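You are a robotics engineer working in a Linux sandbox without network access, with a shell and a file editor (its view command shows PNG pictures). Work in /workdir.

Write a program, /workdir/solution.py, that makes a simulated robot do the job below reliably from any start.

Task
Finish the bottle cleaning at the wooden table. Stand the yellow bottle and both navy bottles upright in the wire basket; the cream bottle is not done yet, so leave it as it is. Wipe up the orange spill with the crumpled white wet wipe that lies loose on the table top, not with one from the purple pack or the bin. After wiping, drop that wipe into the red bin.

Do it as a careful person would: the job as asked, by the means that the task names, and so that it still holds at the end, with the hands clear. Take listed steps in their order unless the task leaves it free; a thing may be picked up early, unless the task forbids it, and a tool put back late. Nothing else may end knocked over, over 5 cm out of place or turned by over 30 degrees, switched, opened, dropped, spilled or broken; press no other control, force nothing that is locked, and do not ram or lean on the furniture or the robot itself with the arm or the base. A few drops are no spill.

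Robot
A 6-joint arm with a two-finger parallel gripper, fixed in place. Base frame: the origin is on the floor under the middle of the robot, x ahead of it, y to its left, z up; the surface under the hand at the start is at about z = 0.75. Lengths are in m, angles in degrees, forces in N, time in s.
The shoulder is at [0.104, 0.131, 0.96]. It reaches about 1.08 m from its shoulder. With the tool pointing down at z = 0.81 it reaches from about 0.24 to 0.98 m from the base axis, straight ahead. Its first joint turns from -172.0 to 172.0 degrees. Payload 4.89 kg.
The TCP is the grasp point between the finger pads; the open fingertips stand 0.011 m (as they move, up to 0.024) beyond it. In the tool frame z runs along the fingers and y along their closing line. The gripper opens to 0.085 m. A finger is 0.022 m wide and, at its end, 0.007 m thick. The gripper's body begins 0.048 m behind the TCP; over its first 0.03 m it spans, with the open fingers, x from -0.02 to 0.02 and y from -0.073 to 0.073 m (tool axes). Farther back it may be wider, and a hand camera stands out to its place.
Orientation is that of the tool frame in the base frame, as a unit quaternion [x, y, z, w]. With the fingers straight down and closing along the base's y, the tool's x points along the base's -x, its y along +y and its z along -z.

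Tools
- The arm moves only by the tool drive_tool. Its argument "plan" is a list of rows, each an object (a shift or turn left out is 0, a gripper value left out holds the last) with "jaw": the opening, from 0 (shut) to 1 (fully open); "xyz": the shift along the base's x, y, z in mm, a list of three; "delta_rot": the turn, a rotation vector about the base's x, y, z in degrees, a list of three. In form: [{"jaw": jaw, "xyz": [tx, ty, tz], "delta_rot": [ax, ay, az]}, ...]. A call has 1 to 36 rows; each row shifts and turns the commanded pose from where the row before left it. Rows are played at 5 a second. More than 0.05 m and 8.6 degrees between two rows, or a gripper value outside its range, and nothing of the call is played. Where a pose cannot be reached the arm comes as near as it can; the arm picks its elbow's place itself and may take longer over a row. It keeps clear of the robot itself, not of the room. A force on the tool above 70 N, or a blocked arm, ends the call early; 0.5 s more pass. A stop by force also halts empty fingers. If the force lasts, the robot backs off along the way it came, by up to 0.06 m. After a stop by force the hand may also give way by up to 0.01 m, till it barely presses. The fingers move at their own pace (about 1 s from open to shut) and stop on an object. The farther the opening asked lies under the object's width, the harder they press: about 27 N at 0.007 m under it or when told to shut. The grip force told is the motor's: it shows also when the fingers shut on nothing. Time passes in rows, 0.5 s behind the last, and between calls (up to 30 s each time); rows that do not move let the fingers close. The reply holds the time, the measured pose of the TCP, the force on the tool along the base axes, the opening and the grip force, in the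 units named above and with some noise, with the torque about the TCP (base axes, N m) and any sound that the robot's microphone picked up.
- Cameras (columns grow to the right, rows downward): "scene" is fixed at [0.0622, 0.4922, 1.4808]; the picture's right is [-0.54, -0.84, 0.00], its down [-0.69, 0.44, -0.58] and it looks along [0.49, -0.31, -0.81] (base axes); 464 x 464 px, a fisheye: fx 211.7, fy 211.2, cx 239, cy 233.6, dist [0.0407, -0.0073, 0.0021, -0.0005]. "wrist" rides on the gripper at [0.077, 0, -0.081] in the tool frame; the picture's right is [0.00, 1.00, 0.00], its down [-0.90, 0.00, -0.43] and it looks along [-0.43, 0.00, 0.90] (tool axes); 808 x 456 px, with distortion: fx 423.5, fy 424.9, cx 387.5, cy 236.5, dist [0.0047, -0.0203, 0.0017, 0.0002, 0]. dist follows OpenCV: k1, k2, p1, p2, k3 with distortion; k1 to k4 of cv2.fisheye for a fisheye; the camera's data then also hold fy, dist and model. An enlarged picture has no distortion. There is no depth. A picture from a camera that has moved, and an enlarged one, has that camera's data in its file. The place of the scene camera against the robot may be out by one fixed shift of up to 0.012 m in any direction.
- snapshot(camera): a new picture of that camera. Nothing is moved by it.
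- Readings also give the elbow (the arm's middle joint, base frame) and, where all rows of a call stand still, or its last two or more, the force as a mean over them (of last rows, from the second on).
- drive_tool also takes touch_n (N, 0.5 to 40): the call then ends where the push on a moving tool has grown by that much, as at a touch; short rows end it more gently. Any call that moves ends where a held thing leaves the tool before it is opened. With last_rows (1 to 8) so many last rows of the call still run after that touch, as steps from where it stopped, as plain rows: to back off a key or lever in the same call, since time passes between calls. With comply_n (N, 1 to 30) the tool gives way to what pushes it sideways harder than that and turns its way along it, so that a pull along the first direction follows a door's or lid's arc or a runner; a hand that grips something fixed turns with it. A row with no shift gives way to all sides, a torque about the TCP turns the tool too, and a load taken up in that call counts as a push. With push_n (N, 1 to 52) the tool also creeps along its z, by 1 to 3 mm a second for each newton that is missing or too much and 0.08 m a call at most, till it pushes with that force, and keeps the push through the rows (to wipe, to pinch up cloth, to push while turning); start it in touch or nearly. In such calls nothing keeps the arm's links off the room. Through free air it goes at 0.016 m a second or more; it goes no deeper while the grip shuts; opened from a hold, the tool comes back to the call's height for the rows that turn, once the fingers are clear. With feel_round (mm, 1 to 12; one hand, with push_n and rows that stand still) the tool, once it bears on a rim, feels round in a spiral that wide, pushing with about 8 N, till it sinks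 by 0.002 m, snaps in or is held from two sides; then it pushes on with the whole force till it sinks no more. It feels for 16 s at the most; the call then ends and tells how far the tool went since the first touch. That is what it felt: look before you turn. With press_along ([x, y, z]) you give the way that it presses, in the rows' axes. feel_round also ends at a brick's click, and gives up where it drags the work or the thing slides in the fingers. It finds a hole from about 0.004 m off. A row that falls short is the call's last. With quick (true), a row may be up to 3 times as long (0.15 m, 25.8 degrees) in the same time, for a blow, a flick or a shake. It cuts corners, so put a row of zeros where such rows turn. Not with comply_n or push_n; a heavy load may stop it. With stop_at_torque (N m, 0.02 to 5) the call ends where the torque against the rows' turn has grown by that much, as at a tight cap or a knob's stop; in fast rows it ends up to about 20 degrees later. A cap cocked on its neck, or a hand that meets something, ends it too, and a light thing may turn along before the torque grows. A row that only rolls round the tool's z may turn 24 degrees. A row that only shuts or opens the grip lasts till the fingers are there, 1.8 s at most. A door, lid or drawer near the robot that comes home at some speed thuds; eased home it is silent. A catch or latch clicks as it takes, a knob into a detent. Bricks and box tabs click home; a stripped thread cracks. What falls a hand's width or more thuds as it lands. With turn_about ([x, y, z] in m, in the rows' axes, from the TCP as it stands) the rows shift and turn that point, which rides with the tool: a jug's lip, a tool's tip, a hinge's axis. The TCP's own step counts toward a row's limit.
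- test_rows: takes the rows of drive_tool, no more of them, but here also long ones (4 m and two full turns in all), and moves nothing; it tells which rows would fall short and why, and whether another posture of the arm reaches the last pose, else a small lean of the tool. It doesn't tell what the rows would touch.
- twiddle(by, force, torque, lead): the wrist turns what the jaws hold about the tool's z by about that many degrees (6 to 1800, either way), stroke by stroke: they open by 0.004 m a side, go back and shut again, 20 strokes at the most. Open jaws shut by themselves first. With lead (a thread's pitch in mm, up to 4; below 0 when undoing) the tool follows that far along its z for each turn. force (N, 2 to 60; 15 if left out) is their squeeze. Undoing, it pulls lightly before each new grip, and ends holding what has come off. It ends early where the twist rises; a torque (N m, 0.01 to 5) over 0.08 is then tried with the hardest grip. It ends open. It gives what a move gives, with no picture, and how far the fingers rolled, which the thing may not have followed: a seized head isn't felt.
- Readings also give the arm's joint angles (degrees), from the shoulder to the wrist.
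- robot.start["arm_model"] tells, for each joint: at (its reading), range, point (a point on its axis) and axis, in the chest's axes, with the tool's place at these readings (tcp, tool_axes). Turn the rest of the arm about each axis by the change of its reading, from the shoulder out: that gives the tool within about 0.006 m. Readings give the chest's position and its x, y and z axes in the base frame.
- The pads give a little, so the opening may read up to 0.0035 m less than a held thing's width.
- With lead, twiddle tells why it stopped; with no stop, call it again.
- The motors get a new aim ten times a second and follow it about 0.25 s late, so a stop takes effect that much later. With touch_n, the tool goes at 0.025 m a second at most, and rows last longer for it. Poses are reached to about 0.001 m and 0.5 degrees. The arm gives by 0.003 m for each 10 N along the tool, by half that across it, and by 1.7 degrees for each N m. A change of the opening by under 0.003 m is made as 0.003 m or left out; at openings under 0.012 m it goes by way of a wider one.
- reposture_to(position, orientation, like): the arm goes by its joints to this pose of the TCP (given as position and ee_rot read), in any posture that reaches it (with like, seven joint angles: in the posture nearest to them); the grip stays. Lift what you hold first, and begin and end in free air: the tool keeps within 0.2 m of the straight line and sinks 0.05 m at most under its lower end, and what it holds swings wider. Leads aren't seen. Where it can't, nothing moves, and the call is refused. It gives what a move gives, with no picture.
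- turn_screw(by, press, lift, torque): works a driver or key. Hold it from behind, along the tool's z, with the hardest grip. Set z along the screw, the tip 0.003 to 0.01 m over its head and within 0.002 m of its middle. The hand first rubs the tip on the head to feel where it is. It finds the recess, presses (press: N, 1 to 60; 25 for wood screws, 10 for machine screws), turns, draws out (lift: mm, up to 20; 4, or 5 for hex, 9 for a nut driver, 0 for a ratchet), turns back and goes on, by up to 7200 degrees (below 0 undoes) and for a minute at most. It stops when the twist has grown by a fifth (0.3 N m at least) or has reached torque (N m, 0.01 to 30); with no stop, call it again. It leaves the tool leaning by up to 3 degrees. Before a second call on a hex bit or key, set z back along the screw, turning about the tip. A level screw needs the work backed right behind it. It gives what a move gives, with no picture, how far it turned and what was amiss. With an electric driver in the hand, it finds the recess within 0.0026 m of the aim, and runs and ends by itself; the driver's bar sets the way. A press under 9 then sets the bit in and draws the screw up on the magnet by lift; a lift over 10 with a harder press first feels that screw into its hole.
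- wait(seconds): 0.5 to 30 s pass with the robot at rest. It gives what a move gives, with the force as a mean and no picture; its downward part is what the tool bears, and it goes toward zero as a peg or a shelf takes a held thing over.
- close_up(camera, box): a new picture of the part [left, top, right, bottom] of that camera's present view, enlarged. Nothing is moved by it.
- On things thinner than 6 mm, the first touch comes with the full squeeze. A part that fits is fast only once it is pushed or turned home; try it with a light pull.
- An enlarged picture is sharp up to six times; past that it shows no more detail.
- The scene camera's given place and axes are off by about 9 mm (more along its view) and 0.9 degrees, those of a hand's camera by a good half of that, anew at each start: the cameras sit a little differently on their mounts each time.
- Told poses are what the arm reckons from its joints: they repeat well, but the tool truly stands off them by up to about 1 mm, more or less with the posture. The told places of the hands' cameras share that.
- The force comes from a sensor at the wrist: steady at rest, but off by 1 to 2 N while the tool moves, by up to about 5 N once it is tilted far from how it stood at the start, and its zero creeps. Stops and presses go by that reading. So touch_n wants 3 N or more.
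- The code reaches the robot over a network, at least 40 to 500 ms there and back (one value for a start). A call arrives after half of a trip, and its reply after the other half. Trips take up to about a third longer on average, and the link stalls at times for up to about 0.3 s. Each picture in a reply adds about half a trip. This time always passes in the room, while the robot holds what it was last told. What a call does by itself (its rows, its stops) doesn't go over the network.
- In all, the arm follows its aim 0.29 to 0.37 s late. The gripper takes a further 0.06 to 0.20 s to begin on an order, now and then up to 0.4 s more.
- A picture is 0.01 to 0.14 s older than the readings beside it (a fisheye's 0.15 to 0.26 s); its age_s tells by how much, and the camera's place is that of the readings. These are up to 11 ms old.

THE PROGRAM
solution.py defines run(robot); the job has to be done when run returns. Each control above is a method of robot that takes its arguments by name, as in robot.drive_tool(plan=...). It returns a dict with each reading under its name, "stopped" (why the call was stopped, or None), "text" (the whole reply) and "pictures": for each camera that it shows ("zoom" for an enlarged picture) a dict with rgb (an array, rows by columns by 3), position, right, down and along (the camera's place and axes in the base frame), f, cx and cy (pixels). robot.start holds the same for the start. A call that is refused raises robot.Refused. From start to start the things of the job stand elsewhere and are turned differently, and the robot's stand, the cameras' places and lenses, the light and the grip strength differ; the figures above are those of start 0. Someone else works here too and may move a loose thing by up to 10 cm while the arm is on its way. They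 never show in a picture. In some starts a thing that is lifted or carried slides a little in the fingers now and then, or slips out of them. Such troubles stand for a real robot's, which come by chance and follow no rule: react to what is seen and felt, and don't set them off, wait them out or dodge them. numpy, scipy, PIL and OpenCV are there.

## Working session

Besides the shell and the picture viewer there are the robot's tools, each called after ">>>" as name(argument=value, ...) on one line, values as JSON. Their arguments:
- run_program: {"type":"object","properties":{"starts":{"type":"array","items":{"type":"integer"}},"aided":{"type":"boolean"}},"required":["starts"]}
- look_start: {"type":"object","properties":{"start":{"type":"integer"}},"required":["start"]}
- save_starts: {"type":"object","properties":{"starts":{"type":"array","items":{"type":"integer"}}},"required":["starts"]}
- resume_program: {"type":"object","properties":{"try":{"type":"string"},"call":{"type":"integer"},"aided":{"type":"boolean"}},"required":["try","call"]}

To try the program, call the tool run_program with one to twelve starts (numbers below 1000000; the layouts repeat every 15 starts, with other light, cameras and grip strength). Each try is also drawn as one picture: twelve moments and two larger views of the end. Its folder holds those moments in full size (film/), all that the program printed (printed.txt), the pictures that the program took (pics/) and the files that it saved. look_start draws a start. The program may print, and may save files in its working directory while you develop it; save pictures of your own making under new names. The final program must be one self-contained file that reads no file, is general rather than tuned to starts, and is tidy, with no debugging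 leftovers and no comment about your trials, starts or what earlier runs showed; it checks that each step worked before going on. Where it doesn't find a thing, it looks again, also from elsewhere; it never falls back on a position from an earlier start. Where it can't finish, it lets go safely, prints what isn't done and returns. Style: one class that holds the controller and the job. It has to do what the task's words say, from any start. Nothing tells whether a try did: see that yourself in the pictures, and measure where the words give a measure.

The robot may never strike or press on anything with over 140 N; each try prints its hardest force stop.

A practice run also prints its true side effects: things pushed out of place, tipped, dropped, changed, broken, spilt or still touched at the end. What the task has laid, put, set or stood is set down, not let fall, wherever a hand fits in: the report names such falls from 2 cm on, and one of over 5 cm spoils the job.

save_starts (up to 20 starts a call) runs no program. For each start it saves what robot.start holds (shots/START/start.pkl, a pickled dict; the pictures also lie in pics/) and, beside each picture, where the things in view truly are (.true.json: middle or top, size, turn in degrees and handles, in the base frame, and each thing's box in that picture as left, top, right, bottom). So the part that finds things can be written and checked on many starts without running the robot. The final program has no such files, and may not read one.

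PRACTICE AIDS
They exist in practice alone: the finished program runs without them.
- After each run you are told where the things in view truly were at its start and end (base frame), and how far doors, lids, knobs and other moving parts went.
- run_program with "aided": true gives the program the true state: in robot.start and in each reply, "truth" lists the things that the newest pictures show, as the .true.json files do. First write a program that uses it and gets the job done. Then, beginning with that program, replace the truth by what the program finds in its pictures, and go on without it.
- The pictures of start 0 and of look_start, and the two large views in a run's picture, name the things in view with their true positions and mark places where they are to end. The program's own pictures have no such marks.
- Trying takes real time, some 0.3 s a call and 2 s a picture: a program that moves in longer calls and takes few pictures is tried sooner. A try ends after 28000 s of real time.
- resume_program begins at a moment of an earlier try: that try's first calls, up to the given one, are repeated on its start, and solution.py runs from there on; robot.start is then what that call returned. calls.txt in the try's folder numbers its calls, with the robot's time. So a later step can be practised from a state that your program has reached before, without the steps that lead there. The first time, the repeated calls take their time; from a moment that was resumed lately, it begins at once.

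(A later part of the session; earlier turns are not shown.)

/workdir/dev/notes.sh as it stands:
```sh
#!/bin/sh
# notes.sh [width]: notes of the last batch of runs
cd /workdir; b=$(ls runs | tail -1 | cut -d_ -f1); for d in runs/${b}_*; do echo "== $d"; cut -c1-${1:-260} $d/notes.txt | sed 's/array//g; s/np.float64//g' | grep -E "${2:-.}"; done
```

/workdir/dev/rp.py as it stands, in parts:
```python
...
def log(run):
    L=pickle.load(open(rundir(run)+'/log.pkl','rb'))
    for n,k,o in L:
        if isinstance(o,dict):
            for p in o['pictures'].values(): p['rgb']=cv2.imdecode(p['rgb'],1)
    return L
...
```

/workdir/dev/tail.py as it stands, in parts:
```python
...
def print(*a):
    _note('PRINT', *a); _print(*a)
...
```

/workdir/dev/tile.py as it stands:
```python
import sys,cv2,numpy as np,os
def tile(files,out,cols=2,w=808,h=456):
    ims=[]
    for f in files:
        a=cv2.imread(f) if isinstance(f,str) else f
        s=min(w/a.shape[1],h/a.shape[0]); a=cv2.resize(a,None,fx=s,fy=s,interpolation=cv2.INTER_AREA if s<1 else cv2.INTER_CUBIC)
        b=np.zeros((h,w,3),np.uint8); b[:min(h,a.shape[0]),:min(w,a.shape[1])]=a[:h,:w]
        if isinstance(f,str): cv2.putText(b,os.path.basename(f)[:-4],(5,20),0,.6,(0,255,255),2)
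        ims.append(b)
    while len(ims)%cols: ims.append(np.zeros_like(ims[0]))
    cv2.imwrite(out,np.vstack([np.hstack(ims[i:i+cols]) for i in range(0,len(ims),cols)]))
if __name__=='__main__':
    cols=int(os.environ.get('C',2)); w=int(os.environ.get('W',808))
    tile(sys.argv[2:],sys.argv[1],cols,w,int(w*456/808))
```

>>> run_program(starts=[50,51,52,53,54,55], aided=true)

```text
start 50: the program ran to its end; ended at 443 s after 190 calls; force stops 0; side effects: none; picture: runs/017_start50/film.png
truly, at the start (base frame, m): yellow bottle middle [0.829, 0.042, 0.827], turned -149.0 degrees; basket top [0.398, -0.368, 0.755], turned -72.0 degrees; navy bottle middle [0.94, -0.154, 0.834], turned 51.0 degrees; navy bottle middle [0.912, -0.346, 0.834], turned -32.0 degrees; wet wipe middle [0.728, -0.286, 0.759], its own corners [[0.74, -0.267, 0.756], [0.775, -0.245, 0.753], [0.68, -0.333, 0.772], [0.688, -0.345, 0.75]], 27% lying open; red bin middle [0.529, 0.104, 0.871], turned -93.0 degrees
truly, at the end (base frame, m): yellow bottle middle [0.4, -0.307, 0.832], turned -151.0 degrees; navy bottle middle [0.446, -0.443, 0.839], turned 9.0 degrees; navy bottle middle [0.373, -0.436, 0.839], turned -80.0 degrees; red bin middle [0.529, 0.104, 0.871], turned -93.0 degrees; yellow bottle lid middle [0.4, -0.307, 0.912], turned to -0.0 degrees (shut 0.0, open 150.0); navy bottle lid middle [0.373, -0.436, 0.927], turned to -0.0 degrees (shut 0.0, open 150.0); navy bottle lid middle [0.446, -0.443, 0.927], turned to -0.0 degrees (shut 0.0, open 150.0); wire basket middle [0.398, -0.368, 0.825], turned -72.0 degrees; dried wipe wad middle [0.477, 0.075, 0.951], turned -90.0 degrees; dried wipe wad middle [0.56, 0.05, 0.951], turned -108.0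 degrees; dried wipe wad middle [0.475, 0.088, 0.908], turned -55.0 degrees; stained wipe middle [0.488, 0.115, 0.981], its own corners [[0.496, 0.132, 0.974], [0.507, 0.186, 0.978], [0.452, 0.046, 0.99], [0.494, 0.043, 0.967]], 31% lying open; dried wipe wad middle [0.551, 0.051, 0.908], turned 73.0 degrees; stained wipe middle [0.571, 0.098, 0.981], its own corners [[0.565, 0.081, 0.976], [0.548, 0.028, 0.979], [0.617, 0.158, 0.992], [0.58, 0.167, 0.96]], 29% lying open; dried wipe wad middle [0.541, 0.052, 0.864], turned -42.0 degrees; dried wipe wad middle [0.476, 0.095, 0.864], turned 104.0 degrees
truly, parts that move: yellow bottle lid turns from 0 (shut) to 150 (open) degrees: -0 at the start, -0 to 0.1 on the way, -0 at the end; navy bottle lid turns from 0 (shut) to 150 (open) degrees: -0 at the start, -0 to -0 on the way, -0 at the end; navy bottle lid turns from 0 (shut) to 150 (open) degrees: -0 at the start, -0 to -0 on the way, -0 at the end; cream bottle lid turns from 0 (shut) to 150 (open) degrees: -0 at the start, -0 to -0 on the way, -0 at the end; navy bottle lid turns from 0 (shut) to 150 (open) degrees: -0 at the start, -0 to 0.1 on the way, -0 at the end; navy bottle lid turns from 0 (shut) to 150 (open) degrees: -0 at the start, -0 to -0 on the way, -0 at the end; navy bottle lid turns from 0 (shut) to 150 (open) degrees: -0 at the start, -0 to -0 on the way, -0 at the end
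Trouble: the bottle did not come to rest where it should.
Trouble: what the hand held has slipped out.
The job is done.

start 51: the program ran to its end; ended at 296 s after 119 calls; force stops 0; side effects: none; picture: runs/017_start51/film.png
truly, at the start (base frame, m): yellow bottle middle [0.967, 0.019, 0.827], turned 56.0 degrees; basket top [0.385, -0.346, 0.755], turned 55.0 degrees; navy bottle middle [0.964, -0.197, 0.834], turned -79.0 degrees; navy bottle middle [1.046, -0.258, 0.834], turned -19.0 degrees; wet wipe middle [0.728, -0.286, 0.759], its own corners [[0.74, -0.267, 0.756], [0.775, -0.245, 0.753], [0.68, -0.333, 0.772], [0.688, -0.345, 0.75]], 27% lying open; red bin middle [0.474, 0.153, 0.871], turned 174.0 degrees; stained wipe middle [0.468, 0.113, 0.981], its own corners [[0.451, 0.121, 0.976], [0.4, 0.143, 0.98], [0.523, 0.062, 0.992], [0.535, 0.097, 0.96]], 29% lying open; dried wipe wad middle [0.5, 0.098, 0.951], turned -63.0 degrees; stained wipe middle [0.487, 0.194, 0.981], its own corners [[0.504, 0.186, 0.973], [0.557, 0.171, 0.978], [0.421, 0.236, 0.989], [0.415, 0.194, 0.967]], 31% lying open; dried wipe wad middle [0.421, 0.128, 0.952], turned 158.0 degrees; dried wipe wad middle [0.529, 0.18, 0.951], turned 87.0 degrees; dried wipe wad middle [0.493, 0.096, 0.907], turned -142.0 degrees; dried wipe wad middle [0.448, 0.206, 0.951], turned 175.0 degrees; dried wipe wad middle [0.421, 0.136, 0.908], turned -21.0 degrees; dried wipe wad middle [0.529, 0.173, 0.907], turned -103.0 degrees; dried wipe wad middle [0.484, 0.099, 0.864], turned -101.0 degrees
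truly, at the end (base frame, m): yellow bottle middle [0.337, -0.383, 0.832], turned 71.0 degrees; basket top [0.385, -0.346, 0.755], turned 55.0 degrees; navy bottle middle [0.415, -0.265, 0.839], turned -60.0 degrees; navy bottle middle [0.455, -0.326, 0.84], turned 47.0 degrees; red bin middle [0.474, 0.153, 0.871], turned 174.0 degrees; navy bottle lid middle [0.415, -0.265, 0.927], turned to -0.0 degrees (shut 0.0, open 150.0); navy bottle lid middle [0.456, -0.326, 0.927], turned to 0.0 degrees (shut 0.0, open 150.0); yellow bottle lid middle [0.337, -0.383, 0.912], turned to -0.0 degrees (shut 0.0, open 150.0); wire basket middle [0.385, -0.346, 0.825], turned 55.0 degrees; stained wipe middle [0.469, 0.11, 0.98], its own corners [[0.451, 0.116, 0.974], [0.399, 0.134, 0.979], [0.529, 0.064, 0.991], [0.537, 0.102, 0.959]], 31% lying open; dried wipe wad middle [0.419, 0.122, 0.951], turned 161.0 degrees; dried wipe wad middle [0.501, 0.098, 0.951], turned -63.0 degrees; stained wipe middle [0.485, 0.196, 0.981], its own corners [[0.502, 0.188, 0.973], [0.555, 0.174, 0.978], [0.418, 0.235, 0.989], [0.413, 0.194, 0.966]], 31% lying open
truly, parts that move: cream bottle lid turns from 0 (shut) to 150 (open) degrees: -0 at the start, -0 to -0 on the way, -0 at the end; navy bottle lid turns from 0 (shut) to 150 (open) degrees: -0 at the start, -0 to -0 on the way, -0 at the end; navy bottle lid turns from 0 (shut) to 150 (open) degrees: -0 at the start, -0 to -0 on the way, -0 at the end; yellow bottle lid turns from 0 (shut) to 150 (open) degrees: -0 at the start, -0 to 0.1 on the way, -0 at the end; navy bottle lid turns from 0 (shut) to 150 (open) degrees: -0 at the start, -0 to -0 on the way, -0 at the end; navy bottle lid turns from 0 (shut) to 150 (open) degrees: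 -0 at the start, -0 to -0 on the way, -0 at the end; navy bottle lid turns from 0 (shut) to 150 (open) degrees: -0 at the start, -0 to -0 on the way, -0 at the end; navy bottle lid turns from 0 (shut) to 150 (open) degrees: -0 at the start, -0 to -0 on the way, -0 at the end
The job is done.

start 52: the program ran to its end; ended at 347 s after 122 calls; force stops 0; side effects: none; picture: runs/017_start52/film.png
truly, at the start (base frame, m): yellow bottle middle [0.663, 0.038, 0.827], turned 61.0 degrees; basket top [0.403, -0.15, 0.755], turned 127.0 degrees; navy bottle middle [0.943, -0.2, 0.834], turned -70.0 degrees; navy bottle middle [0.982, -0.283, 0.834], turned -22.0 degrees; wet wipe middle [0.728, -0.286, 0.759], its own corners [[0.74, -0.267, 0.756], [0.775, -0.245, 0.753], [0.68, -0.333, 0.772], [0.688, -0.345, 0.75]], 27% lying open; red bin middle [0.42, 0.215, 0.871], turned -115.0 degrees; stained wipe middle [0.456, 0.196, 0.981], its own corners [[0.444, 0.183, 0.976], [0.406, 0.142, 0.98], [0.522, 0.232, 0.992], [0.492, 0.255, 0.959]], 31% lying open; stained wipe middle [0.386, 0.241, 0.981], its own corners [[0.398, 0.255, 0.974], [0.43, 0.3, 0.978], [0.325, 0.192, 0.99], [0.363, 0.173, 0.968]], 31% lying open; dried wipe wad middle [0.426, 0.157, 0.952], turned -131.0 degrees; dried wipe wad middle [0.361, 0.208, 0.951], turned -113.0 degrees; dried wipe wad middle [0.481, 0.221, 0.951], turned 8.0 degrees; dried wipe wad middle [0.413, 0.276, 0.951], turned 157.0 degrees; dried wipe wad middle [0.419, 0.16, 0.908], turned 50.0 degrees; dried wipe wad middle [0.364, 0.22, 0.908], turned -78.0 degrees; dried wipe wad middle [0.48, 0.214, 0.907], turned -71.0 degrees; dried wipe wad middle [0.419, 0.274, 0.907], turned -32.0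 degrees
truly, at the end (base frame, m): yellow bottle middle [0.386, -0.091, 0.832], turned 59.0 degrees; navy bottle middle [0.433, -0.229, 0.839], turned 20.0 degrees; navy bottle middle [0.47, -0.168, 0.839], turned 135.0 degrees; red bin middle [0.42, 0.215, 0.871], turned -115.0 degrees; yellow bottle lid middle [0.386, -0.091, 0.912], turned to -0.0 degrees (shut 0.0, open 150.0); dried wipe wad middle [0.43, 0.153, 0.951], turned -130.0 degrees; navy bottle lid middle [0.47, -0.168, 0.927], turned to -0.0 degrees (shut 0.0, open 150.0); dried wipe wad middle [0.361, 0.206, 0.951], turned -112.0 degrees; dried wipe wad middle [0.421, 0.157, 0.908], turned 51.0 degrees; stained wipe middle [0.458, 0.194, 0.981], its own corners [[0.447, 0.179, 0.975], [0.411, 0.137, 0.979], [0.522, 0.233, 0.992], [0.49, 0.255, 0.96]], 30% lying open; navy bottle lid middle [0.433, -0.229, 0.927], turned to -0.0 degrees (shut 0.0, open 150.0); stained wipe middle [0.385, 0.239, 0.981], its own corners [[0.398, 0.254, 0.974], [0.428, 0.299, 0.978], [0.326, 0.189, 0.99], [0.363, 0.171, 0.967]], 31% lying open; dried wipe wad middle [0.364, 0.219, 0.908], turned -78.0 degrees; wire basket middle [0.403, -0.15, 0.825], turned 127.0 degrees; dried wipe wad middle [0.48, 0.221, 0.951], turned 10.0 degrees; dried wipe wad middle [0.48, 0.214, 0.907], turned -69.0 degrees
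truly, parts that move: yellow bottle lid turns from 0 (shut) to 150 (open) degrees: -0 at the start, -0 to 0.2 on the way, -0 at the end; cream bottle lid turns from 0 (shut) to 150 (open) degrees: -0 at the start, -0 to -0 on the way, -0 at the end; navy bottle lid turns from 0 (shut) to 150 (open) degrees: -0 at the start, -0 to 0.2 on the way, -0 at the end; navy bottle lid turns from 0 (shut) to 150 (open) degrees: -0 at the start, -0 to -0 on the way, -0 at the end; navy bottle lid turns from 0 (shut) to 150 (open) degrees: -0 at the start, -0 to -0 on the way, -0 at the end; navy bottle lid turns from 0 (shut) to 150 (open) degrees: -0 at the start, -0 to -0 on the way, -0 at the end; navy bottle lid turns from 0 (shut) to 150 (open) degrees: 0.1 at the start, 0.1 to 0.1 on the way, 0.1 at the end; navy bottle lid turns from 0 (shut) to 150 (open) degrees: 0 at the start, 0 to 0 on the way, 0 at the end
The job is done.

start 53: the program ran to its end; ended at 601 s after 239 calls; force stops 0; side effects: none; picture: runs/017_start53/film.png
truly, at the start (base frame, m): yellow bottle middle [0.998, 0.076, 0.827], turned -157.0 degrees; basket top [0.403, -0.519, 0.755], turned 179.0 degrees; navy bottle middle [0.779, -0.259, 0.834], turned 54.0 degrees; navy bottle middle [0.936, -0.39, 0.834], turned -36.0 degrees; wet wipe middle [0.678, -0.336, 0.759], its own corners [[0.69, -0.317, 0.756], [0.725, -0.295, 0.753], [0.63, -0.383, 0.772], [0.638, -0.395, 0.75]], 27% lying open; red bin middle [0.527, 0.108, 0.871], turned -150.0 degrees; dried wipe wad middle [0.52, 0.046, 0.947], turned -148.0 degrees; dried wipe wad middle [0.584, 0.078, 0.95], turned -12.0 degrees; stained wipe middle [0.489, 0.079, 0.924], its own corners [[0.471, 0.071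, 0.926], [0.454, 0.045, 0.925], [0.554, 0.112, 0.942], [0.535, 0.086, 0.881]], 18% lying open; dried wipe wad middle [0.499, 0.06, 0.905], turned 53.0 degrees; dried wipe wad middle [0.573, 0.066, 0.908], turned -134.0 degrees
truly, at the end (base frame, m): yellow bottle middle [0.43, -0.543, 0.832], turned -178.0 degrees; basket top [0.403, -0.519, 0.755], turned 179.0 degrees; navy bottle middle [0.487, -0.486, 0.839], turned 76.0 degrees; navy bottle middle [0.319, -0.496, 0.839], turned 103.0 degrees; red bin middle [0.527, 0.108, 0.871], turned -150.0 degrees; navy bottle lid middle [0.488, -0.486, 0.927], turned to -0.0 degrees (shut 0.0, open 150.0); navy bottle lid middle [0.32, -0.496, 0.927], turned to -0.0 degrees (shut 0.0, open 150.0); yellow bottle lid middle [0.43, -0.543, 0.912], turned to -0.0 degrees (shut 0.0, open 150.0); wire basket middle [0.403, -0.519, 0.825], turned 179.0 degrees
truly, parts that move: navy bottle lid turns from 0 (shut) to 150 (open) degrees: -0 at the start, -0 to -0 on the way, -0 at the end; navy bottle lid turns from 0 (shut) to 150 (open) degrees: -0 at the start, -0 to -0 on the way, -0 at the end; navy bottle lid turns from 0 (shut) to 150 (open) degrees: -0 at the start, -0 to -0 on the way, -0 at the end; cream bottle lid turns from 0 (shut) to 150 (open) degrees: -0 at the start, -0 to -0 on the way, -0 at the end; yellow bottle lid turns from 0 (shut) to 150 (open) degrees: -0 at the start, -0 to -0 on the way, -0 at the end; navy bottle lid turns from 0 (shut) to 150 (open) degrees: 0 at the start, 0 to 0 on the way, 0 at the end; navy bottle lid turns from 0 (shut) to 150 (open) degrees: 0 at the start, 0 to 0 on the way, 0 at the end; navy bottle lid turns from 0 (shut) to 150 (open) degrees: -0 at the start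, -0 to -0 on the way, -0 at the end
Trouble: what the hand held has slipped out.
Trouble: a navy bottle is not where it was.
Trouble: what the hand held has slipped out.
The job is done.

start 54: the program ran to its end; ended at 287 s after 117 calls; force stops 0; side effects: none; picture: runs/017_start54/film.png
truly, at the start (base frame, m): yellow bottle middle [0.824, 0.027, 0.827], turned -101.0 degrees; basket top [0.435, -0.563, 0.755], turned -13.0 degrees; navy bottle middle [0.873, -0.277, 0.834], turned 47.0 degrees; navy bottle middle [1.036, -0.309, 0.834], turned 25.0 degrees; wet wipe middle [0.779, -0.286, 0.759], its own corners [[0.79, -0.267, 0.756], [0.825, -0.244, 0.753], [0.73, -0.333, 0.772], [0.738, -0.345, 0.75]], 27% lying open; red bin middle [0.548, 0.195, 0.871], turned -128.0 degrees; dried wipe wad middle [0.54, 0.137, 0.952], turned -145.0 degrees
truly, at the end (base frame, m): yellow bottle middle [0.385, -0.532, 0.832], turned -106.0 degrees; basket top [0.435, -0.563, 0.755], turned -13.0 degrees; navy bottle middle [0.508, -0.606, 0.839], turned 64.0 degrees; navy bottle middle [0.5, -0.535, 0.839], turned -17.0 degrees; red bin middle [0.548, 0.195, 0.871], turned -128.0 degrees; navy bottle lid middle [0.5, -0.535, 0.927], turned to -0.0 degrees (shut 0.0, open 150.0); yellow bottle lid middle [0.385, -0.531, 0.912], turned to -0.0 degrees (shut 0.0, open 150.0); navy bottle lid middle [0.508, -0.606, 0.927], turned to -0.0 degrees (shut 0.0, open 150.0); wire basket middle [0.435, -0.563, 0.825], turned -13.0 degrees
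truly, parts that move: yellow bottle lid turns from 0 (shut) to 150 (open) degrees: -0 at the start, -0 to -0 on the way, -0 at the end; navy bottle lid turns from 0 (shut) to 150 (open) degrees: -0 at the start, -0 to 0.2 on the way, 0 at the end; cream bottle lid turns from 0 (shut) to 150 (open) degrees: -0 at the start, -0 to -0 on the way, -0 at the end; navy bottle lid turns from 0 (shut) to 150 (open) degrees: -0 at the start, -0 to -0 on the way, -0 at the end; navy bottle lid turns from 0 (shut) to 150 (open) degrees: -0 at the start, -0 to -0 on the way, -0 at the end; navy bottle lid turns from 0 (shut) to 150 (open) degrees: 0 at the start, 0 to 0 on the way, 0 at the end; navy bottle lid turns from 0 (shut) to 150 (open) degrees: -0 at the start, -0 to -0 on the way, -0 at the end; navy bottle lid turns from 0 (shut) to 150 (open) degrees: -0 at the start, -0 to -0 on the way, -0 at the end
The job is done.

start 55: the program ran to its end; ended at 338 s after 121 calls; force stops 0; side effects: none; picture: runs/017_start55/film.png
truly, at the start (base frame, m): yellow bottle middle [0.957, 0.052, 0.827], turned 51.0 degrees; basket top [0.462, -0.572, 0.755], turned -69.0 degrees; navy bottle middle [0.932, -0.317, 0.834], turned -79.0 degrees; navy bottle middle [0.899, -0.427, 0.834], turned 130.0 degrees; wet wipe middle [0.729, -0.336, 0.759], its own corners [[0.74, -0.317, 0.756], [0.775, -0.294, 0.753], [0.68, -0.383, 0.772], [0.688, -0.395, 0.75]], 27% lying open; red bin middle [0.38, -0.052, 0.871], turned -101.0 degrees; dried wipe wad middle [0.4, -0.107, 0.952], turned -118.0 degrees; stained wipe middle [0.42, -0.062, 0.981], its own corners [[0.41, -0.078, 0.976], [0.383, -0.126, 0.98], [0.475, -0.012, 0.992], [0.441, 0.004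, 0.96]], 30% lying open
truly, at the end (base frame, m): yellow bottle middle [0.464, -0.512, 0.832], turned 58.0 degrees; basket top [0.462, -0.572, 0.755], turned -69.0 degrees; navy bottle middle [0.468, -0.66, 0.839], turned -174.0 degrees; navy bottle middle [0.512, -0.584, 0.839], turned 84.0 degrees; red bin middle [0.38, -0.052, 0.871], turned -101.0 degrees; yellow bottle lid middle [0.464, -0.512, 0.912], turned to -0.0 degrees (shut 0.0, open 150.0); navy bottle lid middle [0.513, -0.584, 0.927], turned to 0.0 degrees (shut 0.0, open 150.0); navy bottle lid middle [0.468, -0.66, 0.927], turned to -0.0 degrees (shut 0.0, open 150.0); wire basket middle [0.462, -0.572, 0.825], turned -69.0 degrees; dried wipe wad middle [0.405, -0.11, 0.951], turned -117.0 degrees; stained wipe middle [0.422, -0.063, 0.981], its own corners [[0.415, -0.08, 0.975], [0.39, -0.129, 0.979], [0.474, -0.008, 0.992], [0.438, 0.004, 0.96]], 30% lying open; dried wipe wad middle [0.323, -0.075, 0.951], turned -99.0 degrees; dried wipe wad middle [0.437, -0.032, 0.951], turned 22.0 degrees; stained wipe middle [0.339, -0.037, 0.981], its own corners [[0.348, -0.02, 0.973], [0.367, 0.031, 0.978], [0.293, -0.1, 0.99], [0.334, -0.109, 0.967]], 31% lying open
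truly, parts that move: navy bottle lid turns from 0 (shut) to 150 (open) degrees: -0 at the start, -0 to -0 on the way, -0 at the end; navy bottle lid turns from 0 (shut) to 150 (open) degrees: -0 at the start, -0 to -0 on the way, -0 at the end; cream bottle lid turns from 0 (shut) to 150 (open) degrees: -0 at the start, -0 to -0 on the way, -0 at the end; yellow bottle lid turns from 0 (shut) to 150 (open) degrees: -0 at the start, -0 to -0 on the way, -0 at the end; navy bottle lid turns from 0 (shut) to 150 (open) degrees: -0 at the start, -0 to -0 on the way, 0 at the end; navy bottle lid turns from 0 (shut) to 150 (open) degrees: -0 at the start, -0 to -0 on the way, -0 at the end; navy bottle lid turns from 0 (shut) to 150 (open) degrees: -0 at the start, -0 to -0 on the way, -0 at the end; navy bottle lid turns from 0 (shut) to 150 (open) degrees: -0 at the start, -0 to -0 on the way, -0 at the end
The job is done.
```

```bash
cd /workdir; for s in 50 53; do echo == $s; cut -c1-250 runs/017_start$s/notes.txt | sed 's/array//g; s/np.float64//g'; done
```

```text
== 50
[13 21s] find_things (True, 6, ['navy [ 0.939 -0.155  0.836] yaw55 tilt0', 'navy [ 0.913 -0.349  0.836] yaw-35 tilt0', 'yellow [0.826 0.04  0.83 ] yaw30 tilt0', 'cream [ 0.868 -0.074  0.817] yaw92 tilt0'], ([  0.398,  -0.369, 108.75 ]), ([0
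  measure yellow [0.828 0.042 0.83 ] yaw35 tilt0 0.99
[17 43s] choose_grasp (([ 0.828,  0.042,  0.891, 35.   ,  0.   ]), 0.029, -0.025, True)
  measure yellow [0.828 0.042 0.83 ] yaw35 tilt0 0.99
[25 60s] pick_bottle (([ 0.827,  0.042,  0.926, 35.276,  0.253]), 0.0283)
[28 68s] take_view ('held', 'yellow [ 0.4   -0.309  1.01 ] yaw29 tilt0', 'lean 0.3', 'rim', (0.0), ([0.4, -0.308, 0.973], -150.0, 1))
call 30 t 72.0 row 3: the force on the tool changed by None [0.4006, -0.308, 0.9304] [-0.1, 0.3, 0.8]
PRINT Trouble: the bottle did not come to rest where it should.
call 34 t 84.0 row 9: the force on the tool changed by None [0.5802, -0.2804, 0.9252] [0.0, 0.1, 0.6]
[36 88s] set_down (([ 0.58 , -0.28 ,  0.982, 30.269,  0.392]), 'yellow [ 0.58  -0.281  0.83 ] yaw29 tilt0')
[55 120s] find_things (True, 9, ['navy [ 0.939 -0.155  0.836] yaw55 tilt0', 'navy [ 0.913 -0.349  0.836] yaw-34 tilt0', 'cream [ 0.869 -0.074  0.817] yaw90 tilt0', 'yellow [ 0.586 -0.287  0.83 ] yaw33 tilt0'], ([  0.397,  -0.369, 108.562]), arra
  measure yellow [ 0.585 -0.287  0.83 ] yaw33 tilt0 0.97
[59 134s] choose_grasp (([ 0.585, -0.287,  0.891, 33.333,  0.   ]), 0.029, -0.025, True)
  measure yellow [ 0.585 -0.287  0.83 ] yaw33 tilt0 0.98
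[67 152s] pick_bottle (([ 0.585, -0.286,  0.926, 33.354, -0.121]), 0.0308)
[70 158s] take_view ('held', 'yellow [ 0.4   -0.309  1.011] yaw30 tilt0', 'lean -0.3', 'rim', (0.0), ([0.401, -0.309, 1.008], -153.0, 0))
call 72 t 164.5 row 16: the force on the tool changed b None [0.4009, -0.3096, 0.8989] [-0.3, -0.5, 0.1]
[74 169s] set_down (([ 0.401, -0.309,  0.982, 30.127, -0.523]), 'yellow [ 0.4  -0.31  0.83] yaw30 tilt0')
  measure navy [ 0.939 -0.154  0.836] yaw54 tilt0 0.98
[79 177s] choose_grasp (([  0.938,  -0.154,   0.916, 144.167, -10.   ]), 0.035, -0.024, True)
  measure navy [ 0.939 -0.154  0.836] yaw54 tilt0 0.97
[86 195s] pick_bottle (([  0.939,  -0.153,   0.95 , 144.239, -10.305]), 0.0367)
[89 203s] take_view ('held', 'navy [ 0.444 -0.442  1.016] yaw15 tilt0', 'lean -10.3', 'rim', (0.0), ([0.446, -0.442, 1.009], 9.0, 0))
call 91 t 209.5 row 14: the force on the tool changed b None [0.445, -0.4413, 0.9269] [-0.2, -0.4, 1.3]
[93 213s] set_down (([  0.445,  -0.441,   0.982, 105.025, -10.49 ]), 'navy [ 0.445 -0.442  0.836] yaw15 tilt0')
  measure navy [ 0.911 -0.346  0.836] yaw-33 tilt0 0.93
[98 221s] choose_grasp (([   0.91 ,   -0.347,    0.915, -153.333,  -20.   ]), 0.034, -0.0213, True)
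  measure navy [ 0.911 -0.347  0.836] yaw-33 tilt0 0.92
[106 239s] pick_bottle (([   0.911,   -0.348,    0.95 , -153.557,  -19.804]), 0.0361)
call 107 t 241.6 row 7: the held thing left the tool; th None [0.8485, -0.3223, 1.0082] [-1.1, 0.4, 0.8]
PRINT Trouble: what the hand held has slipped out.
[127 278s] find_things (True, 9, ['cream [ 0.868 -0.075  0.817] yaw92 tilt0', 'yellow [ 0.4   -0.308  0.83 ] yaw30 tilt0', 'navy [ 0.447 -0.445  0.836] yaw10 tilt0', 'navy [ 0.878 -0.336  0.836] yaw-23 tilt0'], ([  0.397,  -0.369, 108.562]), arr
  measure navy [ 0.877 -0.333  0.836] yaw-16 tilt0 0.91
[131 294s] choose_grasp (([  0.877,  -0.333,   0.916,  94.167, -10.   ]), 0.035, -0.0235, True)
  measure navy [ 0.877 -0.333  0.836] yaw-16 tilt0 0.89
[138 311s] pick_bottle (([ 0.877, -0.332,  0.95 , 94.072, -9.987]), 0.0364)
[142 322s] take_view ('held', 'navy [ 0.373 -0.437  1.015] yaw-80 tilt0', 'lean -10.0', 'rim', (0.0), ([0.373, -0.438, 1.014], -80.0, 0))
call 144 t 328.8 row 17: the force on the tool changed b None [0.3742, -0.4369, 0.9206] [0.7, 0.0, 0.2]
[146 333s] set_down (([  0.374,  -0.437,   0.982,  30.263, -10.3  ]), 'navy [ 0.373 -0.436  0.836] yaw-80 tilt0')
  measure yellow [ 0.4   -0.308  0.83 ] yaw31 tilt0 0.99
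  measure navy [ 0.447 -0.446  0.836] yaw23 tilt0 0.99
  measure navy [ 0.375 -0.437  0.836] yaw-75 tilt0 0.91
call 162 t 364.4 row 20: the force on the tool changed b None [0.7331, -0.2874, 0.7665] [-0.1, -0.4, 0.9]
[165 371s] take_wipe (([   0.732,   -0.287,    0.868, -140.847,   -0.007]), 0.0025)
call 168 t 382.4 row 20: the force on the tool changed b None [0.6869, -0.1819, 0.7775] [-0.5, 0.3, 1.1]
[172 406s] scrub (([  0.612,  -0.111,   1.031, -74.921, -10.324]), 0.0025)
find_residue None
find_hollow (([0.526, 0.101, 0.992]), 70)
changed_area 21.8
[186 437s] bin_wipe [([0.53, 0.105, 0.766], 0.805)]
  measure yellow [ 0.4   -0.308  0.83 ] yaw31 tilt0 0.99
  measure navy [ 0.447 -0.446  0.836] yaw22 tilt0 0.98
  measure navy [ 0.374 -0.438  0.836] yaw104 tilt0 0.91
PRINT The job is done.
== 53
[13 23s] find_things (True, 6, ['navy [ 0.782 -0.261  0.836] yaw53 tilt0', 'navy [ 0.937 -0.393  0.836] yaw-39 tilt0', 'yellow [0.997 0.073 0.83 ] yaw22 tilt0', 'cream [ 0.858 -0.149  0.817] yaw92 tilt0'], ([ 0.403, -0.522, -1.688]), ([0.52
  measure navy [ 0.781 -0.261  0.836] yaw52 tilt0 0.98
[17 43s] choose_grasp (([  0.781,  -0.261,   0.916, -38.333,   0.   ]), 0.035, -0.025, True)
  measure navy [ 0.781 -0.261  0.836] yaw53 tilt0 0.98
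[24 58s] pick_bottle (([  0.782,  -0.261,   0.95 , -36.942,   0.109]), 0.0368)
[28 68s] take_view ('held', 'navy [ 0.488 -0.503  1.016] yaw75 tilt0', 'lean -0.0', 'rim', (0.0), ([0.486, -0.502, 1.014], 76.0, 1))
call 30 t 75.3 row 17: the force on the tool changed b None [0.4885, -0.5016, 0.9204] [0.4, 0.1, 1.0]
[32 80s] set_down (([  0.488,  -0.501,   0.981, -15.061,   0.144]), 'navy [ 0.488 -0.502  0.836] yaw75 tilt0')
  measure navy [ 0.935 -0.392  0.836] yaw-42 tilt0 0.93
[37 88s] choose_grasp (([   0.933,   -0.393,    0.915, -152.5  ,  -40.   ]), 0.035, -0.0205, True)
  measure navy [ 0.936 -0.391  0.836] yaw-38 tilt0 0.93
[46 112s] pick_bottle (([   0.934,   -0.393,    0.949, -147.343,  -39.752]), 0.0372)
call 49 t 125.8 row 14: the held thing left the tool; t thud [0.315, -0.5431, 1.0944] [1.8, 0.4, 0.5]
PRINT Trouble: what the hand held has slipped out.
[69 166s] find_things (True, 9, ['yellow [0.996 0.073 0.83 ] yaw25 tilt0', 'cream [ 0.859 -0.149  0.817] yaw93 tilt0', 'navy [ 0.489 -0.491  0.836] yaw68 tilt0', 'navy [ 0.438 -0.533  0.785] yaw99 tilt87'], ([  0.403,  -0.521, 178.5  ]), ([
  measure navy [ 0.438 -0.533  0.785] yaw99 tilt87 0.91
[73 185s] choose_grasp (([ 0.426, -0.533,  0.788, -0.098, 10.   ]), 0.041, 0.0061, False)
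  measure navy [ 0.44  -0.533  0.783] yaw-118 tilt95 0.89
[82 208s] pick_bottle (([ 0.428, -0.531,  0.998, -2.78 ,  9.99 ]), 0.0376)
call 85 t 220.0 row 22: the force on the tool changed b None [0.4479, -0.2797, 0.7859] [0.5, 0.4, 0.7]
[87 225s] set_down (([ 0.448, -0.28 ,  0.982, -0.099, 14.818]), 'navy [ 0.46  -0.28   0.782] yaw-88 tilt90')
PRINT Trouble: a navy bottle is not where it was.
[107 261s] find_things (True, 9, ['yellow [0.997 0.074 0.83 ] yaw20 tilt0', 'cream [ 0.859 -0.149  0.817] yaw-88 tilt0', 'navy [ 0.489 -0.488  0.836] yaw73 tilt0', 'navy [ 0.458 -0.235  0.771] yaw99 tilt90'], ([  0.403,  -0.521, 178.5  ]), 
  measure navy [ 0.458 -0.235  0.771] yaw98 tilt90 0.94
[111 275s] choose_grasp (([  0.472,  -0.233,   0.78 ,   8.375, -45.   ]), 0.061, -0.025, False)
  measure navy [ 0.459 -0.234  0.771] yaw98 tilt90 0.93
[118 292s] pick_bottle (([  0.473,  -0.231,   0.814,   8.417, -45.432]), 0.0584)
call 120 t 303.1 row 21: the force on the tool changed b None [0.4519, -0.2823, 0.8535] [1.4, 0.5, 0.9]
[122 308s] set_down (([ 0.452, -0.282,  0.977, 15.091, 44.968]), 'navy [ 0.461 -0.281  0.836] yaw106 tilt0')
  measure navy [ 0.464 -0.279  0.836] yaw108 tilt0 0.98
[127 315s] choose_grasp (([ 0.464, -0.279,  0.916, 18.333,  0.   ]), 0.035, -0.025, True)
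  measure navy [ 0.465 -0.279  0.836] yaw-70 tilt0 0.97
[134 332s] pick_bottle (([ 0.465, -0.278,  0.951, 19.81 ,  0.093]), 0.0368)
[137 339s] take_view ('held', 'navy [ 0.321 -0.497  1.016] yaw-75 tilt0', 'lean 0.4', 'rim', (0.0), ([0.319, -0.496, 1.014], 104.0, 0))
call 139 t 346.5 row 17: the force on the tool changed b None [0.3208, -0.4956, 0.9216] [0.5, 0.1, 0.9]
[141 350s] set_down (([ 0.321, -0.496,  0.98 , 15.061,  0.47 ]), 'navy [ 0.32  -0.496  0.836] yaw-75 tilt0')
  measure yellow [0.998 0.075 0.83 ] yaw25 tilt0 0.98
[146 360s] choose_grasp (([ 0.996,  0.075,  0.891, 17.   , 20.   ]), 0.031, -0.0168, True)
  measure yellow [0.998 0.075 0.83 ] yaw25 tilt0 0.99
[154 377s] pick_bottle (([ 0.996,  0.074,  0.925, 17.041, 19.793]), 0.0312)
call 157 t 390.4 row 13: the held thing left the tool; t thud [0.3776, -0.5451, 1.0723] [1.4, 0.0, 1.1]
PRINT Trouble: what the hand held has slipped out.
[177 428s] find_things (True, 9, ['cream [ 0.859 -0.149  0.817] yaw-88 tilt0', 'navy [ 0.49  -0.488  0.836] yaw75 tilt0', 'navy [ 0.318 -0.497  0.836] yaw93 tilt0', 'yellow [ 0.391 -0.498  0.83 ] yaw151 tilt0'], ([  0.403,  -0.521, 178.5  ]), ar
  measure yellow [ 0.391 -0.497  0.83 ] yaw-30 tilt0 0.91
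[181 447s] choose_grasp (([  0.391,  -0.497,   0.891, -30.   ,   0.   ]), 0.029, -0.025, True)
  measure yellow [ 0.392 -0.496  0.83 ] yaw-32 tilt0 0.89
[190 469s] pick_bottle (([  0.392,  -0.495,   1.11 , -31.576,   0.204]), 0.0312)
[192 472s] take_view ('held', 'yellow [ 0.431 -0.544  1.009] yaw-0 tilt0', 'lean 0.3', 'rim', (0.0), ([0.43, -0.544, 1.011], -178.0, 0))
call 194 t 479.5 row 20: the force on the tool changed b None [0.4304, -0.5437, 0.8904] [0.6, -0.1, 0.9]
[196 484s] set_down (([ 0.43 , -0.543,  0.982,  0.228,  0.229]), 'yellow [ 0.431 -0.543  0.83 ] yaw0 tilt0')
  measure navy [ 0.49  -0.487  0.836] yaw78 tilt0 0.94
  measure navy [ 0.319 -0.496  0.836] yaw102 tilt0 0.89
  measure yellow [ 0.429 -0.545  0.83 ] yaw0 tilt0 0.98
call 212 t 518.0 row 20: the force on the tool changed b None [0.6911, -0.3275, 0.7675] [0.7, -0.1, 1.4]
[215 525s] take_wipe (([   0.692,   -0.328,    0.869, -139.034,   -0.348]), 0.0024)
call 218 t 536.7 row 18: the force on the tool changed b None [0.6298, -0.2341, 0.7784] [0.7, 0.2, 2.0]
[222 562s] scrub (([  0.567,  -0.152,   1.033, -89.837,  -0.163]), 0.0024)
find_residue None
find_hollow (([0.53 , 0.104, 0.992]), 110)
changed_area 24.0
[235 592s] bin_wipe [([0.53, 0.114, 0.776], 0.843)]
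  measure navy [ 0.489 -0.487  0.836] yaw78 tilt0 0.93
  measure navy [ 0.319 -0.497  0.836] yaw102 tilt0 0.89
  measure yellow [ 0.43  -0.546  0.83 ] yaw-5 tilt0 0.97
PRINT The job is done.
```

```bash
cd /workdir; sh dev/notes.sh 200 'find_residue|changed_area|bin_wipe|take_wipe|scrub'
```

```text
== runs/017_start50
[165 371s] take_wipe (([   0.732,   -0.287,    0.868, -140.847,   -0.007]), 0.0025)
[172 406s] scrub (([  0.612,  -0.111,   1.031, -74.921, -10.324]), 0.0025)
find_residue None
changed_area 21.8
[186 437s] bin_wipe [([0.53, 0.105, 0.766], 0.805)]
== runs/017_start51
[95 225s] take_wipe (([ 0.731, -0.281,  0.869, 41.367,  0.   ]), 0.0024)
[102 260s] scrub (([  0.691,  -0.167,   1.033, 119.899,  -0.057]), 0.0024)
find_residue None
changed_area 26.4
[115 288s] bin_wipe [([0.476, 0.15, 0.766], 0.805)]
== runs/017_start52
[95 258s] take_wipe (([   0.736,   -0.281,    0.868, -138.526,    0.041]), 0.0029)
[102 294s] scrub (([   0.68 ,   -0.094,    1.032, -149.796,   10.201]), 0.0029)
find_residue None
changed_area 27.2
[115 327s] bin_wipe [([0.418, 0.215, 0.767], 0.809)]
== runs/017_start53
[215 525s] take_wipe (([   0.692,   -0.328,    0.869, -139.034,   -0.348]), 0.0024)
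[222 562s] scrub (([  0.567,  -0.152,   1.033, -89.837,  -0.163]), 0.0024)
find_residue None
changed_area 24.0
[235 592s] bin_wipe [([0.53, 0.114, 0.776], 0.843)]
== runs/017_start54
[93 217s] take_wipe (([   0.78 ,   -0.29 ,    0.87 , -139.29 ,    0.028]), 0.002)
[100 250s] scrub (([   0.71 ,   -0.092,    1.032, -134.972,    0.062]), 0.002)
find_residue None
changed_area 13.2
[113 278s] bin_wipe [([0.555, 0.195, 0.768], 0.807)]
== runs/017_start55
[97 258s] take_wipe (([ 0.732, -0.334,  0.869, 40.965,  0.147]), 0.0024)
[104 294s] scrub (([  0.601,  -0.191,   1.032, -29.824, -10.279]), 0.0024)
find_residue None
changed_area 31.0
[117 330s] bin_wipe [([0.381, -0.052, 0.764], 0.795)]
```

```bash
cd /workdir/dev; python3 - <<'E'
from rp import *
for run,calls in (('017_start53',(46,47,48,49,154,155,156,157)),('017_start50',(25,26,27,106,107))):
    L=log(run)
    for c in calls:
        n,k,o=L[c];p=L[c-1][2].get('position') or L[c-2][2]['position']
        if n!='drive_tool': continue
        sh=np.cumsum([r.get('xyz',[0,0,0]) for r in k['plan']],0)/1000+p
        print(run[-2:],c,'t',o['t'],len(sh),'rows from',np.round(p,3),'to',sh[-1].round(3),'got',o['position'],o['opening'],[(t['name'][0],t['centre'],t['tilt']) for t in o.get('truth',[]) if 'bottle' in t['name'] and 'lid' not in t['name']][:0])
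    print(L[calls[-1]][2]['text'][:600])
E
```

```text
53 46 t 112.5 6 rows from [ 0.934 -0.393  0.914] to [ 0.934 -0.393  0.949] got [0.9337, -0.3934, 0.9488] 0.0372 []
53 47 t 119.5 26 rows from [ 0.934 -0.393  0.949] to [ 0.392 -0.284  0.959] got [0.3919, -0.2823, 0.9587] 0.0368 []
53 48 t 122.2 9 rows from [ 0.392 -0.282  0.959] to [ 0.392 -0.284  1.094] got [0.392, -0.2838, 1.0945] 0.0368 []
53 49 t 125.8 14 rows from [ 0.392 -0.284  1.094] to [ 0.315 -0.543  1.094] got [0.315, -0.5431, 1.0944] 0.0012 []
53 154 t 377.3 6 rows from [0.997 0.074 0.891] to [0.997 0.074 0.926] got [0.9963, 0.0743, 0.9253] 0.0312 []
53 155 t 384.6 30 rows from [0.996 0.074 0.925] to [ 0.44  -0.303  0.935] got [0.4398, -0.3038, 0.9359] 0.0312 []
53 156 t 387.2 9 rows from [ 0.44  -0.304  0.936] to [ 0.44  -0.303  1.071] got [0.4397, -0.3019, 1.0711] 0.0312 []
53 157 t 390.4 14 rows from [ 0.44  -0.302  1.071] to [ 0.373 -0.564  1.071] got [0.3776, -0.5451, 1.0723] 0.0 []
t: 390.4
position: [0.3776, -0.5451, 1.0723]
ee_rot: [0.255, 0.952, -0.043, 0.166]
force: [1.4, 0.0, 1.1]
moment: [0.05, 0.23, -0.03]
opening: 0.0
finger_force: 28.8
joint angles: [-77.8, 9.5, 0.0, 95.6, 118.5, 75.5, -46.0]
elbow: [0.082, -0.0671, 1.379]
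joints allow a turn about the tool's z of: [220.0, -130.0]
chest position: [0.0001, 0.0002, 0.9598]
chest axes: [[1.0, 0.0, 0.0], [0.0, 1.0, -0.0001], [0.0, 0.0001, 1.0]]
heard: thud
stopped in row 13: the held thing left the tool; the commanded pose is now the measured one
50 25 t 59.6 6 rows from [0.828 0.042 0.891] to [0.828 0.042 0.926] got [0.8273, 0.0417, 0.9256] 0.0283 []
50 26 t 66.3 27 rows from [0.827 0.042 0.926] to [ 0.4   -0.308  1.121] got [0.4001, -0.3079, 1.1209] 0.0283 []
50 27 t 68.2 6 rows from [ 0.4   -0.308  1.121] to [ 0.4   -0.308  1.071] got [0.3997, -0.309, 1.0705] 0.0283 []
50 106 t 239.1 6 rows from [ 0.911 -0.348  0.916] to [ 0.911 -0.348  0.95 ] got [0.9109, -0.3479, 0.9502] 0.0361 []
50 107 t 241.6 7 rows from [ 0.911 -0.348  0.95 ] to [ 0.846 -0.321  1.01 ] got [0.8485, -0.3223, 1.0082] 0.0 []
t: 241.6
position: [0.8485, -0.3223, 1.0082]
ee_rot: [0.959, 0.226, 0.168, -0.036]
force: [-1.1, 0.4, 0.8]
moment: [-0.08, -0.12, -0.06]
opening: 0.0
finger_force: 19.8
joint angles: [-36.2, 44.8, 0.0, 51.5, 105.9, 72.6, 118.7]
elbow: [0.3061, -0.1709, 1.2619]
joints allow a turn about the tool's z of: [50.0, -290.0]
chest position: [-0.0003, -0.0001, 0.96]
chest axes: [[1.0, 0.0, 0.0001], [0.0, 1.0, 0.0], [-0.0001, 0.0, 1.0]]
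stopped in row 7: the held thing left the tool; the commanded pose is now the measured one
```

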